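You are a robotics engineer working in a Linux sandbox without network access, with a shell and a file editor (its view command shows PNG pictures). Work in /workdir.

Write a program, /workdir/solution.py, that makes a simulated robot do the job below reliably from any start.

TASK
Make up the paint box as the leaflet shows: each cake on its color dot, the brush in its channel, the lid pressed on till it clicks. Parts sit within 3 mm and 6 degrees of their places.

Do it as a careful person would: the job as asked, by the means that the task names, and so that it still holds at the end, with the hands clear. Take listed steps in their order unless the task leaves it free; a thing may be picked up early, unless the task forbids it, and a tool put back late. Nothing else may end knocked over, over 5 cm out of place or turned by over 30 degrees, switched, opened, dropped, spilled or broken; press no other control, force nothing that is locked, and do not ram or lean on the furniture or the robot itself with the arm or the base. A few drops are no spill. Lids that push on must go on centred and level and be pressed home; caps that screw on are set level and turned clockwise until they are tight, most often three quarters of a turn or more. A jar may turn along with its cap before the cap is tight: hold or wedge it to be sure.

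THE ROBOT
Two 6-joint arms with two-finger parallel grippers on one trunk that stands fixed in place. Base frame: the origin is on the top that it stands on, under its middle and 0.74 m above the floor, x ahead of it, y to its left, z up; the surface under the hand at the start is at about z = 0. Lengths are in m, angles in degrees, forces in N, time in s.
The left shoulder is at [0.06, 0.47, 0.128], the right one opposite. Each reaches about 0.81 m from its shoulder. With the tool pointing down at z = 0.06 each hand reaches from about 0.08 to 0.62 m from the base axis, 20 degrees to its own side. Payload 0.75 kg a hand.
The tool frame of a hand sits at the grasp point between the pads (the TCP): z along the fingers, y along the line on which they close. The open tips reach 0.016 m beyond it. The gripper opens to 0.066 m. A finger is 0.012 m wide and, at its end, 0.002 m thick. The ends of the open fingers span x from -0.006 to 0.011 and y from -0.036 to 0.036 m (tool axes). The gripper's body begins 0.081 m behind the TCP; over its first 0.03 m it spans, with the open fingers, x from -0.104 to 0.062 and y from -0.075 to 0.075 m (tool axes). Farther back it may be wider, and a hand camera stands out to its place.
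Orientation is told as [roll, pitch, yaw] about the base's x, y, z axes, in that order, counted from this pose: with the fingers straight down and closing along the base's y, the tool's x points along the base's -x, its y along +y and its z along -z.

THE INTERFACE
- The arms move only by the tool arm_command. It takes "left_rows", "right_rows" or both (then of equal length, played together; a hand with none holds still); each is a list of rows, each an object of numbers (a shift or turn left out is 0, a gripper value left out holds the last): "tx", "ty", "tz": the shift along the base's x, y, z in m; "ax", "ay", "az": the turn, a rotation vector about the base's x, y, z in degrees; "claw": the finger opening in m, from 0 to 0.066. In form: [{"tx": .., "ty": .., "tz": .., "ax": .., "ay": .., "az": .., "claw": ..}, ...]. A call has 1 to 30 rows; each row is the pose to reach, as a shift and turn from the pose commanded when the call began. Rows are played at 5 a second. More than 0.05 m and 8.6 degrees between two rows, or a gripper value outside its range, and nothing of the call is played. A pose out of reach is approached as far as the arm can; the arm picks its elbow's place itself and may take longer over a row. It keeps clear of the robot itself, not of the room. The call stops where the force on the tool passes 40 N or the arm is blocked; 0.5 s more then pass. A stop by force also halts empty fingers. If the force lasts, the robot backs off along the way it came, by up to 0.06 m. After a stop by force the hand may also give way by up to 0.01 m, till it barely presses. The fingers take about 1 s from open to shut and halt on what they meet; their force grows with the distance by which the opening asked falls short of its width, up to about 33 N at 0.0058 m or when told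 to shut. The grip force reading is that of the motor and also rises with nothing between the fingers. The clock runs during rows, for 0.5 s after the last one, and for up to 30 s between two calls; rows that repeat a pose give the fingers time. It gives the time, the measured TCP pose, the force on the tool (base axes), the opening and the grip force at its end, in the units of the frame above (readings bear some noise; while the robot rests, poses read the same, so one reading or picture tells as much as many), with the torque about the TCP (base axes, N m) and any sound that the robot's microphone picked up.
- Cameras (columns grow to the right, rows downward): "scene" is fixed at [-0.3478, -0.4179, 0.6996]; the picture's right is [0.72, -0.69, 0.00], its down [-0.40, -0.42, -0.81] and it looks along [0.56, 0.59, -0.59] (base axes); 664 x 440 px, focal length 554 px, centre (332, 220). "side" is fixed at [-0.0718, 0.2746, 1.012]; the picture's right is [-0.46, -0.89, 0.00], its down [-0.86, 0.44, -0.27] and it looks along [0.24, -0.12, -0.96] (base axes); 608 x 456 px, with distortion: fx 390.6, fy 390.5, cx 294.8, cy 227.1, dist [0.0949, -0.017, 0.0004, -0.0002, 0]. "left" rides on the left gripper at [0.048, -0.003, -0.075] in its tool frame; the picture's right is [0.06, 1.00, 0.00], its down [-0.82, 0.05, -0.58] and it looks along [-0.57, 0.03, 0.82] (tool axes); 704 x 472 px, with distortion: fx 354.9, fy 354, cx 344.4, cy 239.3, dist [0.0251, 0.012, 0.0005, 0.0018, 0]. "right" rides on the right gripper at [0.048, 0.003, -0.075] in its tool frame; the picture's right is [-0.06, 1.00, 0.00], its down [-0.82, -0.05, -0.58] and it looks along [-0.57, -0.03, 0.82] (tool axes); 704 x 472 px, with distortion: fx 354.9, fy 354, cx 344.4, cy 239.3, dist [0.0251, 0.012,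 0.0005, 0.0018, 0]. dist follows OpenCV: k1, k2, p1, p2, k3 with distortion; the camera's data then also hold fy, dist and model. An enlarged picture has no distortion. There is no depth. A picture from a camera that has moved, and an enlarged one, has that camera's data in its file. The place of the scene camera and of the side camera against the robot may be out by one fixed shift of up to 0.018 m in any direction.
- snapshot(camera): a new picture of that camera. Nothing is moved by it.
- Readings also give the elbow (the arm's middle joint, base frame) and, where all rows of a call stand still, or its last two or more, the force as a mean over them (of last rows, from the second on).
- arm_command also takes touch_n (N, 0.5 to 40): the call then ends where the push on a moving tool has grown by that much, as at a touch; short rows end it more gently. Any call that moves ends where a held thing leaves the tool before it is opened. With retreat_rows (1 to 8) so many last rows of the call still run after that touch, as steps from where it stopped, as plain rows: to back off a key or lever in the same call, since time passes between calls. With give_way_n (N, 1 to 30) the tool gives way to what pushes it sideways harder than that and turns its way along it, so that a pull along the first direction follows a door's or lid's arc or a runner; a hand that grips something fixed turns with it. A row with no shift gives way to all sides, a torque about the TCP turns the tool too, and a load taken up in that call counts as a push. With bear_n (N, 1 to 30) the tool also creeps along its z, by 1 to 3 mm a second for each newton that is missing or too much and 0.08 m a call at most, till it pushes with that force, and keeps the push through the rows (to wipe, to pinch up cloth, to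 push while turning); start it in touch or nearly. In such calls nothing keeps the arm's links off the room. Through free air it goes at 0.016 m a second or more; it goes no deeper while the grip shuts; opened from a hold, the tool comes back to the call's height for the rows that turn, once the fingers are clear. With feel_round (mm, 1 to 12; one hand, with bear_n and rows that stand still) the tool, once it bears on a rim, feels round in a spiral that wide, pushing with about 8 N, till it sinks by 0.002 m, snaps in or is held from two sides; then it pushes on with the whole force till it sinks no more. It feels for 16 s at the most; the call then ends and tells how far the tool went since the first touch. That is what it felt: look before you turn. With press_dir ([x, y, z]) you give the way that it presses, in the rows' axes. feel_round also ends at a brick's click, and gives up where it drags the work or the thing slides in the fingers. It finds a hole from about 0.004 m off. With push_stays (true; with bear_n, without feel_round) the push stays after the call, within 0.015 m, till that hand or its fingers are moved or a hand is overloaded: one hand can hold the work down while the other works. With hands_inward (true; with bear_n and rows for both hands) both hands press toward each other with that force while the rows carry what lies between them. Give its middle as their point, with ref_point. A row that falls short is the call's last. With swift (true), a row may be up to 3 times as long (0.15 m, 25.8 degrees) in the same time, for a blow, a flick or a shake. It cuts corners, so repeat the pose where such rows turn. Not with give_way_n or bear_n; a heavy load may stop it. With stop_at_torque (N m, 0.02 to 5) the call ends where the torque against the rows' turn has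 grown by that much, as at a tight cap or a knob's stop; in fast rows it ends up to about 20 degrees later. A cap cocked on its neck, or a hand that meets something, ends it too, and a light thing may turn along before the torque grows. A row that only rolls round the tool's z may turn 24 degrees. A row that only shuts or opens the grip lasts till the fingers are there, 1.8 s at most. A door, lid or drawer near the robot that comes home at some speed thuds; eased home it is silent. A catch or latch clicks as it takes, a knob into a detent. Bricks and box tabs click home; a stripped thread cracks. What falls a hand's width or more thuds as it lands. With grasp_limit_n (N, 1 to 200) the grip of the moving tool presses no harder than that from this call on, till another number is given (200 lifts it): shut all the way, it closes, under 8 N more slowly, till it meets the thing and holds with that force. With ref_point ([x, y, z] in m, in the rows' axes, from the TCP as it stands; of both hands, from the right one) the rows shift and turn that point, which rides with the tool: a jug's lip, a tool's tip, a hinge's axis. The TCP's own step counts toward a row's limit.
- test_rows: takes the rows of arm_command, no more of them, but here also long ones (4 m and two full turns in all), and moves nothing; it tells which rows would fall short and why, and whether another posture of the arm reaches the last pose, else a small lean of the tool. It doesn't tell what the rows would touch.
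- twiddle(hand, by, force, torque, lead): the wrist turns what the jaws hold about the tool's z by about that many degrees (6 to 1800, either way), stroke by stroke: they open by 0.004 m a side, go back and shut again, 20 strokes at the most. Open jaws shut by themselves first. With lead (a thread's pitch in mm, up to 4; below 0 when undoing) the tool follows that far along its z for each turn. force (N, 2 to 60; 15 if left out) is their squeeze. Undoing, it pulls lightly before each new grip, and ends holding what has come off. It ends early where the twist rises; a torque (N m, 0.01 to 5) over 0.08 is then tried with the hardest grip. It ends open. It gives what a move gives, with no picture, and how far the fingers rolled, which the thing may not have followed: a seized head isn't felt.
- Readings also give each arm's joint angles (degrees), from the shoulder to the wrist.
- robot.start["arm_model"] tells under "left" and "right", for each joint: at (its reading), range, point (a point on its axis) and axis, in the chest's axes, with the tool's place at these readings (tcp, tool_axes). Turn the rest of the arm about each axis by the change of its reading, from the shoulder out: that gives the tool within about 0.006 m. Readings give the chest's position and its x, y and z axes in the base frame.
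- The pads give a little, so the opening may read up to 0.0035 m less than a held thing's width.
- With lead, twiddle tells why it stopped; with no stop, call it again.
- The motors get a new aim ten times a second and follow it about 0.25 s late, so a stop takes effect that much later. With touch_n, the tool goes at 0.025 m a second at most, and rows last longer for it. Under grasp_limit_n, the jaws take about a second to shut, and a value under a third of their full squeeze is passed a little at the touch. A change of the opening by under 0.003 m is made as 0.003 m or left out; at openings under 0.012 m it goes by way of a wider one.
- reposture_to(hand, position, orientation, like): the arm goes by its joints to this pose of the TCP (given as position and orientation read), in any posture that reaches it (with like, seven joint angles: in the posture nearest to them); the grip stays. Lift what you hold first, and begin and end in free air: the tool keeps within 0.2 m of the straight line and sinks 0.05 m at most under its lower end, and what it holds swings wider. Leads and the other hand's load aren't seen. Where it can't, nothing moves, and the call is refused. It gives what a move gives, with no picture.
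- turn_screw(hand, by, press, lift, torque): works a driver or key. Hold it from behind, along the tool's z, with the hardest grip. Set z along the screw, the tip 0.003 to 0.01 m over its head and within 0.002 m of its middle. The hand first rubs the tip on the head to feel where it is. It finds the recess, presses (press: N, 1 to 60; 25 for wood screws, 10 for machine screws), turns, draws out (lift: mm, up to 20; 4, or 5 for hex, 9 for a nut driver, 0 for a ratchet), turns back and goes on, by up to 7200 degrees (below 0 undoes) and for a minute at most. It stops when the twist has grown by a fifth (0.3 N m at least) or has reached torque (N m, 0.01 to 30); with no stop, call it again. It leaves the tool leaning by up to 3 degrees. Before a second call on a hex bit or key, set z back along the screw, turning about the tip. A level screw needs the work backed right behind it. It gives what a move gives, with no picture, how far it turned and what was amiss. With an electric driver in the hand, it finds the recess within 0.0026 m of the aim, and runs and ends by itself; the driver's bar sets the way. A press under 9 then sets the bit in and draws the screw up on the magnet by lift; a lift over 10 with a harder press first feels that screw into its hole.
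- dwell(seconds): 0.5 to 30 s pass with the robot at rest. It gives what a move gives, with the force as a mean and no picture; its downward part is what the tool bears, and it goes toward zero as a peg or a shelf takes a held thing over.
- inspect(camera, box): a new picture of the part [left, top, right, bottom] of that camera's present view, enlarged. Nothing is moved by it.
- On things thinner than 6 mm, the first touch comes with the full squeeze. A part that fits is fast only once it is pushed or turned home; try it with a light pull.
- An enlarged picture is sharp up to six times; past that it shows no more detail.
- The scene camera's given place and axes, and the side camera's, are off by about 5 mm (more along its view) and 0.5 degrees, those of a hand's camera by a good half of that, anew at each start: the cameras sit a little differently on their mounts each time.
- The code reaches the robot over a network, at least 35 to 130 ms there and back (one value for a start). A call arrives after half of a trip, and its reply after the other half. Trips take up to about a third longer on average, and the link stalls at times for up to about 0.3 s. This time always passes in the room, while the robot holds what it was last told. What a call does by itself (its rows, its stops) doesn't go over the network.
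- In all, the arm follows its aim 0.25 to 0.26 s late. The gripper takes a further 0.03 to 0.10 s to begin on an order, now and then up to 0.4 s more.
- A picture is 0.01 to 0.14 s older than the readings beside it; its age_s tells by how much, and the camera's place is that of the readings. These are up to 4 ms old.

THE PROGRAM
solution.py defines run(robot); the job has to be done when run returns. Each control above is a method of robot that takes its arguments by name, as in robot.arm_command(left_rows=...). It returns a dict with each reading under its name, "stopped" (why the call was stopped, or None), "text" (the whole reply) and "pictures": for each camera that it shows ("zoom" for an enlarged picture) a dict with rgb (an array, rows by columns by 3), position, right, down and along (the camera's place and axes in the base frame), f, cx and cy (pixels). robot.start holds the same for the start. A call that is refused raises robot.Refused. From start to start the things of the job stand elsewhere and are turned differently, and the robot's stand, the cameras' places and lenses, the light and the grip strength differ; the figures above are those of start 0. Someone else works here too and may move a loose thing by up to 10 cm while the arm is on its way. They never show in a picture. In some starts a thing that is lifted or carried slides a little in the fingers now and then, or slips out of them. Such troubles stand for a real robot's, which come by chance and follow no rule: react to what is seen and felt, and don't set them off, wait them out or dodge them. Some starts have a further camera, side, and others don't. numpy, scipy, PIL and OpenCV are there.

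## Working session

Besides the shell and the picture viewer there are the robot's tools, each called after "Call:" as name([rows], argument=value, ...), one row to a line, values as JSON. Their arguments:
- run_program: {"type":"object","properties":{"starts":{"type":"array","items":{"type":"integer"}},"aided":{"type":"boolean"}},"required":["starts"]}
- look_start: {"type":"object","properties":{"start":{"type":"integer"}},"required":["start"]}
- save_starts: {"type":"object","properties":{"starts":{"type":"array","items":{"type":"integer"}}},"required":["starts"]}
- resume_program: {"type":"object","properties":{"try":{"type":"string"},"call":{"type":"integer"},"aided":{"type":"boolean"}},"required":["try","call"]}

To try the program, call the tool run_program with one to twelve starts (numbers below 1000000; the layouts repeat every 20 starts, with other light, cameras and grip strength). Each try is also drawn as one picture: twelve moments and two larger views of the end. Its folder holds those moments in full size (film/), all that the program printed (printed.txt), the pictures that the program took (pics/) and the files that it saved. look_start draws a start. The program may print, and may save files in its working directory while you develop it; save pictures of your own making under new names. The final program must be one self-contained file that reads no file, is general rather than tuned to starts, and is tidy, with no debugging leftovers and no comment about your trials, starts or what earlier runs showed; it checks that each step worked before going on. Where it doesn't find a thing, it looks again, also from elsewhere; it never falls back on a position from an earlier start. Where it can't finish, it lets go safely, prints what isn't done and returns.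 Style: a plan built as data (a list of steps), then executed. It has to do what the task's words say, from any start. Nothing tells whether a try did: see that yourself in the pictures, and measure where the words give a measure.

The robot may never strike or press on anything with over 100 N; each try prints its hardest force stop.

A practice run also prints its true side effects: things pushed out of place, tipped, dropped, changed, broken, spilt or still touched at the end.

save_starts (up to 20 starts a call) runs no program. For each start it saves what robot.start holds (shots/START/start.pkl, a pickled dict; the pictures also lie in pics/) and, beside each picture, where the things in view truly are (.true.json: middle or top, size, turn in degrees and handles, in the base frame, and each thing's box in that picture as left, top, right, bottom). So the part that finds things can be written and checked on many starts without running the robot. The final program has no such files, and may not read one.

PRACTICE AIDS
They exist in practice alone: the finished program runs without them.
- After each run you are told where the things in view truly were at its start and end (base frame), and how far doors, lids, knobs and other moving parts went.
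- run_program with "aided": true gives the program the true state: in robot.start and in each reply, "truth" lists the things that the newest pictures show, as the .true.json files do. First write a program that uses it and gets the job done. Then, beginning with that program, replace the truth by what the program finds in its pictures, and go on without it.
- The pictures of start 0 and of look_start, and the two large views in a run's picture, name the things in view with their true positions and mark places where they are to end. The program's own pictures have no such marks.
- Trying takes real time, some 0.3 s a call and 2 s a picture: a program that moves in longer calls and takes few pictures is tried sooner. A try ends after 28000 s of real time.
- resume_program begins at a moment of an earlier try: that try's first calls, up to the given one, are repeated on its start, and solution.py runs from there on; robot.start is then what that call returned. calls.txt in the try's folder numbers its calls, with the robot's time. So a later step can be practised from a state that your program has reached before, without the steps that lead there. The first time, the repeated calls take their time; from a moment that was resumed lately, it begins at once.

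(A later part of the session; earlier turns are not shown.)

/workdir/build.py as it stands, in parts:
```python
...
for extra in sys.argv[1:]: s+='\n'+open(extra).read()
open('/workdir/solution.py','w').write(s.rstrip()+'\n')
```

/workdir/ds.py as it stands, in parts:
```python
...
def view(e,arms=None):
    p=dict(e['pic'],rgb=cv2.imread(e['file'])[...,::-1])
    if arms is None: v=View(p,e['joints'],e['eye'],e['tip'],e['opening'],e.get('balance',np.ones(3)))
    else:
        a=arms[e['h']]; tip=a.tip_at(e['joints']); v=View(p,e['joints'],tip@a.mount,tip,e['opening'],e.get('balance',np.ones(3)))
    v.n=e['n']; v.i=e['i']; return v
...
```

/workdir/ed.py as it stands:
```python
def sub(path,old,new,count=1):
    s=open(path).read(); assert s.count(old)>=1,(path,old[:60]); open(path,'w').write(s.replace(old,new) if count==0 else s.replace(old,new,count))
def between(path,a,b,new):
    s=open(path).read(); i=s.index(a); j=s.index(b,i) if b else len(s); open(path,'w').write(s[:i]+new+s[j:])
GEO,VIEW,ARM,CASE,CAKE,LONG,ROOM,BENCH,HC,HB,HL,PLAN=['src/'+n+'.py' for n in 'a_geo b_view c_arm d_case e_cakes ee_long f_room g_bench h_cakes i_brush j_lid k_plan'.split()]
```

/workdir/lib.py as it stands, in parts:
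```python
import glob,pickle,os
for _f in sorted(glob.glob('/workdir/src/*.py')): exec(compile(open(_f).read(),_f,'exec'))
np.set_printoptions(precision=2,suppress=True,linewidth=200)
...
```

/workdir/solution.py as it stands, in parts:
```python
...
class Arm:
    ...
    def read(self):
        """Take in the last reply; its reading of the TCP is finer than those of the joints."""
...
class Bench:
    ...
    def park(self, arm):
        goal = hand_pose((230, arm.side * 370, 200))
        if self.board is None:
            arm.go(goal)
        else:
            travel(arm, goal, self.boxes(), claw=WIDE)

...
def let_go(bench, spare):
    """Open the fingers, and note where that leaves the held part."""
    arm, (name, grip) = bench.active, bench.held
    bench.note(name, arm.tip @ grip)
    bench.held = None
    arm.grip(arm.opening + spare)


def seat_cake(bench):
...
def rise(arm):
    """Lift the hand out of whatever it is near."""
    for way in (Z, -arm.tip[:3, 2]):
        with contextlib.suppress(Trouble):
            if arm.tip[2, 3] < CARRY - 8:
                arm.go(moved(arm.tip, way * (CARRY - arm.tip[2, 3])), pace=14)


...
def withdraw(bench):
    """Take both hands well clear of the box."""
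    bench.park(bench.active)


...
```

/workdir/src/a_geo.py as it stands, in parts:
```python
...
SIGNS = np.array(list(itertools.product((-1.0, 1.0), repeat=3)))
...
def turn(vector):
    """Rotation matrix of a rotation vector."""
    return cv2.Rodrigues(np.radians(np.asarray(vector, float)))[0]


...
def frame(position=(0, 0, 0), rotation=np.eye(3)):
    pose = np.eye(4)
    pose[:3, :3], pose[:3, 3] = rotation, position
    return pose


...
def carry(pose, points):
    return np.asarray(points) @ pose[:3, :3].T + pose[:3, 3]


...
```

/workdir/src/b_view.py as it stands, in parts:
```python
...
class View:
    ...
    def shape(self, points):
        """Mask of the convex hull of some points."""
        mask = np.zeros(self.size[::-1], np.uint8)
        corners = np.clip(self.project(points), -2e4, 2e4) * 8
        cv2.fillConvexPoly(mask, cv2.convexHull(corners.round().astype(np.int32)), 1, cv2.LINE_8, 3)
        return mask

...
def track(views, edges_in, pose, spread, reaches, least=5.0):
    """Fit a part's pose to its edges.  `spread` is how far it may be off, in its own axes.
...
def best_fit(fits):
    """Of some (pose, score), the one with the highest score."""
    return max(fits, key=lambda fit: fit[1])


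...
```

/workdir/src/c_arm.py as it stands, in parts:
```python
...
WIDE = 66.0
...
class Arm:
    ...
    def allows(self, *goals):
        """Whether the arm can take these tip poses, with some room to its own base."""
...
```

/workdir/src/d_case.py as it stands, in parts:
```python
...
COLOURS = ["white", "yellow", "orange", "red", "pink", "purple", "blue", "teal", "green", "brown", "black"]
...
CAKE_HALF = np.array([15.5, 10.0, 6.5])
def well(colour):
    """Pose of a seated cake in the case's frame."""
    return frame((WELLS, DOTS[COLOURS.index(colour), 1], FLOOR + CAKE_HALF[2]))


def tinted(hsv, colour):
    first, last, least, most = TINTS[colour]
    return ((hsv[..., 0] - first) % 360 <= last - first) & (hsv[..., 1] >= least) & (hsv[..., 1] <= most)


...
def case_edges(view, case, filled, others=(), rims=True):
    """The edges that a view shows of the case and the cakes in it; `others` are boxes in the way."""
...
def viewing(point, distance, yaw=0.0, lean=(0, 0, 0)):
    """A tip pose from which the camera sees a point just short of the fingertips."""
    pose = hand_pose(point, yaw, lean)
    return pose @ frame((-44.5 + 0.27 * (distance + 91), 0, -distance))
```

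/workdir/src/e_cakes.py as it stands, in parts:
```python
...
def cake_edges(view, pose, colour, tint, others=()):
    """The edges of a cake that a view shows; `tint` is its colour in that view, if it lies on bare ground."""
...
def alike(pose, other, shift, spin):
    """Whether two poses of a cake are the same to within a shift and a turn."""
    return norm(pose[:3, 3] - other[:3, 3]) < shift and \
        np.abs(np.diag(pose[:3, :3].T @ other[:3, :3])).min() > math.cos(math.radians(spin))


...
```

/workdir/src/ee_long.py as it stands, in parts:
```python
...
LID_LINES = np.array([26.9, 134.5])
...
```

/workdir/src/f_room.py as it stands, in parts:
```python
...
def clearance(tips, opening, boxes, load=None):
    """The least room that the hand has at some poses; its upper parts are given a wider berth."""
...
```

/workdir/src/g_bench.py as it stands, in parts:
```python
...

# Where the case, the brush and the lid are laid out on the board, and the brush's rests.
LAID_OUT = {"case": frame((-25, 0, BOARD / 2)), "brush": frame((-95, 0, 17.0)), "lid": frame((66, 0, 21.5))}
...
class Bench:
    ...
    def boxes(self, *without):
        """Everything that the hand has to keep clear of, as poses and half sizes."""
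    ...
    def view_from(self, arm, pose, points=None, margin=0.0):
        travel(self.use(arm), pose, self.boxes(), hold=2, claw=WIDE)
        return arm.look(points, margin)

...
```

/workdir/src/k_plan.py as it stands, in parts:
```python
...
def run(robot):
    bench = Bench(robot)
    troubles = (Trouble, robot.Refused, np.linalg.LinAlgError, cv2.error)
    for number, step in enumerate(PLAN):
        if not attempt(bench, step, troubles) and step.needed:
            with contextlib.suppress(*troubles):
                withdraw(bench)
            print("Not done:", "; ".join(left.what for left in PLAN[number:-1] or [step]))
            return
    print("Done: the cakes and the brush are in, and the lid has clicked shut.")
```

View /tmp/a.png

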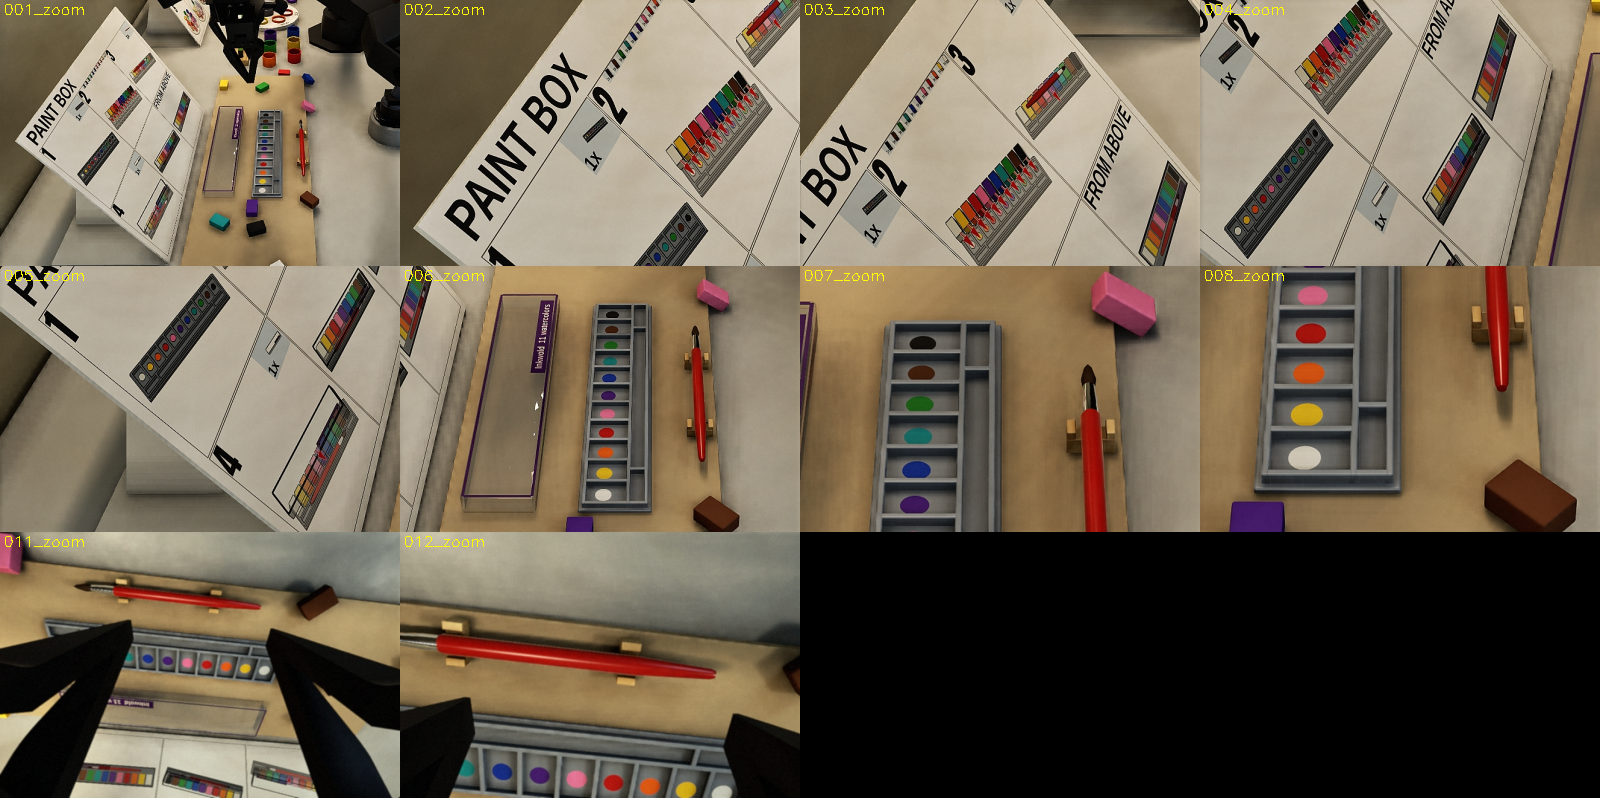

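```bash
cd /workdir && cat > final.py <<'E'
import ast,glob,re,builtins,collections
s=''.join(open(f).read() for f in sorted(glob.glob('/workdir/src/*.py'))).rstrip()+'\n'
tree=ast.parse(s); drop=set()
for n in ast.walk(tree):
    if isinstance(n,ast.Expr) and isinstance(n.value,ast.Call) and getattr(n.value.func,'id','')=='say':
        drop|=set(range(n.lineno,n.end_lineno+1))
s=''.join(l for i,l in enumerate(s.splitlines(True),1) if i not in drop)
tree=ast.parse(s); open('/workdir/solution.py','w').write(s)
words=collections.Counter(re.findall(r'[A-Za-z_]\w*',re.sub(r'"""[\s\S]*?"""|#.*','',s)))
print('once:',[n for n in {getattr(n,'name',None) or getattr(n,'id',None) or getattr(n,'attr',None) for n in ast.walk(tree)
      if isinstance(n,(ast.FunctionDef,ast.ClassDef,ast.alias)) or isinstance(getattr(n,'ctx',None),ast.Store)} if n and words[n]==1])
for f in ast.walk(tree):
    if isinstance(f,ast.FunctionDef):
        st={n.id for n in ast.walk(f) if isinstance(n,ast.Name) and isinstance(n.ctx,ast.Store)}|{a.arg for a in f.args.args}
        ld={n.id for n in ast.walk(f) if isinstance(n,ast.Name) and isinstance(n.ctx,ast.Load)}
        if st-ld-{'_','self'}: print('unused in',f.name,st-ld-{'_','self'})
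known={n.id for n in ast.walk(tree) if isinstance(n,ast.Name) and isinstance(n.ctx,ast.Store)}|{getattr(n,'asname',None) or getattr(n,'name',None) for n in ast.walk(tree)}|{n.arg for n in ast.walk(tree) if isinstance(n,ast.arg)}|set(dir(builtins))
print('undefined:',{n.id for n in ast.walk(tree) if isinstance(n,ast.Name)}-known)
L=s.splitlines(); print(len(L),'lines; long:',[(i,len(l)) for i,l in enumerate(L,1) if len(l)>120])
E
python3 final.py; awk 'length>120 {print FILENAME": "$0}' solution.py
```

```text
once: ['run', 'numpy']
undefined: set()
2037 lines; long: [(252, 122), (254, 121), (289, 122), (654, 123), (741, 122), (893, 125), (894, 124), (977, 121), (1041, 122), (1072, 125), (1329, 125), (1499, 124), (1508, 132), (1821, 124)]
solution.py:                 best = np.clip(best + np.argmax([strength[rows, best + k] for k in (-1, 0, 1)], 0) - 1, 1, len(steps) - 2)
solution.py:         offset = steps[best] + np.clip(0.25 * (before - after) / np.minimum(before - 2 * here + after, -1e-6), -0.5, 0.5)
solution.py:     grid = np.stack(np.meshgrid(np.arange(20, 520, 2.0), np.arange(-480, 480, 2.0), [height], indexing="ij"), -1)[:, :, 0]
solution.py:         mask = tinted(view.hsv, colour) & (view.hsv[..., 1] * view.hsv[..., 2] > (0.35 if colour in COLOURS[:3] else 0.12))
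solution.py:     guess, _ = track([view], lambda v, p: case_edges(v, p, filled, rims=False), guess, [4, 4, 0.1, 0.01, 0.01, 3], (8, 5))
solution.py:     pose, share = track([view], lambda v, p: cake_edges(v, p, colour, tint), pose, [2, 2, 1, 1, 1, 3], (2, 1.5, 0.8, 0.5), 4)
solution.py:     contours = cv2.findContours(view.shape(carry(pose, SIGNS * (CAKE_HALF - 0.3))), cv2.RETR_LIST, cv2.CHAIN_APPROX_NONE)[0]
solution.py:         if len(guesses[is_level]) < (3 if is_level else 5) and not any(alike(pose, g, 4, 17) for g in guesses[is_level]):
solution.py:         best = best_fit([best, *itertools.starmap(fit, itertools.product((-6, -3, 0, 3, 6), (0, 4), range(-30, 31, 10)))])
solution.py:     for middle, half, sign, counts in ((np.zeros(3), LID_LINES + 1, 1, (12, 45)), (np.zeros(3), LID_LINES - 1, -1, (12, 45)),
solution.py:                 pose = next((pose for pose in poses if clearance([pose], WIDE, self.boxes()) > 8 and arm.allows(pose)), None)
solution.py:                 poses = [((yaw / 30) ** 2 + (lean / 20) ** 2, viewing(seat[:3, 3], 45, bearing + yaw, X * -arm.side * lean))
solution.py:             guess = well(colour) @ frame((2 * x, 2 * y, 2.5 * bool(x or y)), turn(np.array([14 * y, -9 * x, 0]) / (1 + abs(x * y))))
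solution.py:               for yaw, y, roll, pitch in itertools.product((90, -90), (-20, 0, 20), (0, 8, 15, -15), (0, 12, -12, 24, -24))]
```

```bash
cd /workdir && grep -n -B8 -A22 "TROUBLE" runs/030_start78/log.txt | cut -c1-200; grep -h "LID" runs/030_*/log.txt | awk 'NR%2==0' | cut -c1-100; grep -c "set down" runs/030_*/log.txt
```

```text
248- 620|113   case [0.12 -0.14 -0.19 0.00 0.00 -0.15] 0.79
249- 620|113   SEATED? purple [0.09 -0.13 0.38 -0.24 0.62 -0.15] 1.00
250- 620|113 STEP put the pink cake on its dot
251- 622|113 pink right [179.40 -114.47 15.14]
252- 626|114   see pink [179.04 -113.77 12.89] tilt 26.84 score [0.65]
253- 630|115   see pink [178.80 -113.70 13.94] tilt 30.49 score [0.95]
254- 636|115   grasp off [0.27 0.97 0.48 1.13 -0.31 0.43] lean 26.11 reach 375.47
255- 637|115   held 12.00
256: 638|115 TROUBLE put the pink cake on its dot the fingers closed to 12 mm on the pink cake
257- 645|116   find case [1.00 0.60 0.26 0.00 0.00 0.21] 0.96
258- 647|116 pink right [178.80 -113.70 13.94]
259- 651|117   see pink [172.92 -102.49 16.87] tilt 89.84 score [1.03]
260- 655|118   see pink [173.10 -102.50 16.26] tilt 90.00 score [0.91]
261- 658|118   grasp off [0.78 0.39 -1.10 0.46 -0.59 -0.09] lean 30.15 reach 384.62
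262- 659|118   held 19.00
263- 661|119   grip [-1.22 -0.00 0.41] [-0.18 -0.00 0.34 -0.00 0.04 0.00] 1.00
264- 662|119   set down [201.76 -71.52 20.13] lean 39.13 tilt 20.00
265- 666|120   grip [-1.38 0.00 0.94] [-0.16 0.00 0.53 0.00 0.05 -0.00] 0.99
266- 671|120   down [0.50 0.43 1.64]
267- 675|120 pink left [202.26 -70.63 21.43]
268- 679|121   see pink [202.90 -73.04 13.86] tilt 0.04 score [1.02]
269- 683|122   see pink [202.77 -72.94 14.22] tilt 0.15 score [0.81]
270- 687|122   grasp off [1.07 -0.91 -0.91 -1.14 -0.52 0.04] lean 10.11 reach 561.28
271- 688|122   held 30.00
272- 690|123   grip [-1.26 0.04 2.10] [-0.01 0.04 1.23 0.02 -0.03 -0.05] 0.99
273- 694|124   grip [-1.44 0.02 2.22] [-0.18 -0.02 0.12 0.00 0.01 -0.00] 0.64
274- 694|124   case [0.71 -0.59 0.10 0.00 0.00 0.10] 0.73
275- 694|124   hover [-1.00 1.00] [0.78 0.91 16.19]
276- 696|124   near [2.52 3.02 5.19]
277- 697|124   dipped [2.69 3.21 -3.32] [0.00 0.60 0.90]
278- 698|124   slid [-0.24 0.48] [-0.40 0.00 -1.70]
 821|140 LID [0.24 -0.12 0.24 -0.01 -0.50 -0.14] 0.87
 815|146 LID [0.17 0.03 -0.17 -0.10 -0.65 -0.13] 0.88
 855|151 LID [0.28 -0.10 -0.04 -0.02 -0.68 0.01] 0.85
 743|137 LID [0.23 -0.17 0.11 0.04 -0.77 0.04] 0.86
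 878|147 LID [0.37 -0.14 -0.02 0.02 -0.68 -0.09] 0.84
 800|142 LID [0.35 -0.15 0.03 0.03 -0.68 -0.01] 0.82
 808|143 LID [0.21 -0.20 0.01 0.14 -0.84 0.00] 0.90
 847|154 LID [0.16 -0.10 -0.02 -0.07 -0.85 -0.05] 0.87
 958|156 LID [0.13 0.00 0.08 0.03 -0.91 0.10] 0.88
 783|141 LID [0.37 -0.08 0.16 0.07 -0.14 -0.03] 0.86
 831|144 LID [0.33 -0.22 0.12 -0.01 -0.29 -0.03] 0.88
 760|134 LID [0.08 0.14 0.14 -0.14 -0.95 -0.20] 0.86
runs/030_start70/log.txt:8
runs/030_start72/log.txt:9
runs/030_start73/log.txt:10
runs/030_start75/log.txt:7
runs/030_start76/log.txt:9
runs/030_start77/log.txt:8
runs/030_start78/log.txt:8
runs/030_start79/log.txt:11
runs/030_start80/log.txt:11
runs/030_start83/log.txt:7
runs/030_start88/log.txt:9
runs/030_start94/log.txt:6
```

```bash
cd /workdir && python3 - <<'E'
exec(open('ed.py').read())
sub(VIEW,'''                best = np.clip(best + np.argmax([strength[rows, best + k] for k in (-1, 0, 1)], 0) - 1, 1, len(steps) - 2)
''','''                uphill = np.argmax([strength[rows, best + k] for k in (-1, 0, 1)], 0) - 1
                best = np.clip(best + uphill, 1, len(steps) - 2)
''')
sub(VIEW,'''        offset = steps[best] + np.clip(0.25 * (before - after) / np.minimum(before - 2 * here + after, -1e-6), -0.5, 0.5)
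''','''        bend = np.minimum(before - 2 * here + after, -1e-6)
        offset = steps[best] + np.clip(0.25 * (before - after) / bend, -0.5, 0.5)
''')
sub(VIEW,'''    grid = np.stack(np.meshgrid(np.arange(20, 520, 2.0), np.arange(-480, 480, 2.0), [height], indexing="ij"), -1)[:, :, 0]
''','''    xs, ys = np.meshgrid(np.arange(20, 520, 2.0), np.arange(-480, 480, 2.0), indexing="ij")
    grid = np.dstack([xs, ys, np.full_like(xs, height)])
''')
sub(CASE,'''        mask = tinted(view.hsv, colour) & (view.hsv[..., 1] * view.hsv[..., 2] > (0.35 if colour in COLOURS[:3] else 0.12))
''','''        least = 0.35 if colour in COLOURS[:3] else 0.12
        mask = tinted(view.hsv, colour) & (view.hsv[..., 1] * view.hsv[..., 2] > least)
''')
sub(CASE,'''    guess, _ = track([view], lambda v, p: case_edges(v, p, filled, rims=False), guess, [4, 4, 0.1, 0.01, 0.01, 3], (8, 5))
''','''    guess, _ = track([view], lambda v, p: case_edges(v, p, filled, rims=False), guess,
                     [4, 4, 0.1, 0.01, 0.01, 3], (8, 5))
''')
sub(CAKE,'''    pose, share = track([view], lambda v, p: cake_edges(v, p, colour, tint), pose, [2, 2, 1, 1, 1, 3], (2, 1.5, 0.8, 0.5), 4)
    contours = cv2.findContours(view.shape(carry(pose, SIGNS * (CAKE_HALF - 0.3))), cv2.RETR_LIST, cv2.CHAIN_APPROX_NONE)[0]
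''','''    pose, share = track([view], lambda v, p: cake_edges(v, p, colour, tint), pose,
                        [2, 2, 1, 1, 1, 3], (2, 1.5, 0.8, 0.5), 4)
    mask = view.shape(carry(pose, SIGNS * (CAKE_HALF - 0.3)))
    contours = cv2.findContours(mask, cv2.RETR_LIST, cv2.CHAIN_APPROX_NONE)[0]
''')
sub(CAKE,'''        if len(guesses[is_level]) < (3 if is_level else 5) and not any(alike(pose, g, 4, 17) for g in guesses[is_level]):
            guesses[is_level].append(pose)
''','''        kept = guesses[is_level]
        if len(kept) < (3 if is_level else 5) and not any(alike(pose, other, 4, 17) for other in kept):
            kept.append(pose)
''')
sub(CAKE,'''        best = best_fit([best, *itertools.starmap(fit, itertools.product((-6, -3, 0, 3, 6), (0, 4), range(-30, 31, 10)))])
''','''        slips = itertools.product((-6, -3, 0, 3, 6), (0, 4), range(-30, 31, 10))
        best = best_fit([best, *itertools.starmap(fit, slips)])
''')
sub(LONG,'''    for middle, half, sign, counts in ((np.zeros(3), LID_LINES + 1, 1, (12, 45)), (np.zeros(3), LID_LINES - 1, -1, (12, 45)),
''','''    for middle, half, sign, counts in ((np.zeros(3), LID_LINES + 1, 1, (12, 45)),
                                       (np.zeros(3), LID_LINES - 1, -1, (12, 45)),
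''')
sub(BENCH,'''                pose = next((pose for pose in poses if clearance([pose], WIDE, self.boxes()) > 8 and arm.allows(pose)), None)
                if pose is not None:
                    yield self.view_from(arm, pose)
''','''                for pose in poses:
                    if clearance([pose], WIDE, self.boxes()) > 8 and arm.allows(pose):
                        yield self.view_from(arm, pose)
                        break
''')
sub(BENCH,'''                poses = [((yaw / 30) ** 2 + (lean / 20) ** 2, viewing(seat[:3, 3], 45, bearing + yaw, X * -arm.side * lean))
''','''                poses = [((yaw / 30) ** 2 + (lean / 20) ** 2,
                          viewing(seat[:3, 3], 45, bearing + yaw, X * -arm.side * lean))
''')
sub(BENCH,'''            guess = well(colour) @ frame((2 * x, 2 * y, 2.5 * bool(x or y)), turn(np.array([14 * y, -9 * x, 0]) / (1 + abs(x * y))))
''','''            tilt = turn(np.array([14 * y, -9 * x, 0]) / (1 + abs(x * y)))       # flat, or caught on a wall
            guess = well(colour) @ frame((2 * x, 2 * y, 2.5 * bool(x or y)), tilt)
''')
sub(HB,'''              for yaw, y, roll, pitch in itertools.product((90, -90), (-20, 0, 20), (0, 8, 15, -15), (0, 12, -12, 24, -24))]
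''','''              for yaw in (90, -90) for y in (-20, 0, 20) for roll in (0, 8, 15, -15) for pitch in (0, 12, -12, 24, -24)]
''')
sub(BENCH,"# Where the case, the brush and the lid are laid out on the board, and the brush's rests.","# How the kit is laid out on its board: this tells where to look first and what to keep clear of.")
sub(PLAN,"np.linalg.LinAlgError, cv2.error)","ValueError, cv2.error)")
E
python3 final.py
```

```text
once: ['run', 'numpy']
undefined: set()
2050 lines; long: []
```

```bash
cd /workdir && python3 - <<'E'
exec(open('ed.py').read())
sub(PLAN,'''        bench.held = None
    rise(arm)
''','''        bench.held = None
    for arm in bench.arms.values():
        rise(arm)
''')
sub(PLAN,'''    bench.park(bench.active)
''','''    for arm in bench.arms.values():
        bench.park(arm)
''')
E
python3 final.py; grep -n "say\|print" solution.py
```

```text
once: ['numpy', 'run']
undefined: set()
2052 lines; long: []
27:    """A step didn't work out; the message says what was seen or felt."""
2037:            print(f"Trying to {step.what}: {trouble}")
2050:            print("Not done:", "; ".join(left.what for left in PLAN[number:-1] or [step]))
2052:    print("Done: the cakes and the brush are in, and the lid has clicked shut.")
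```

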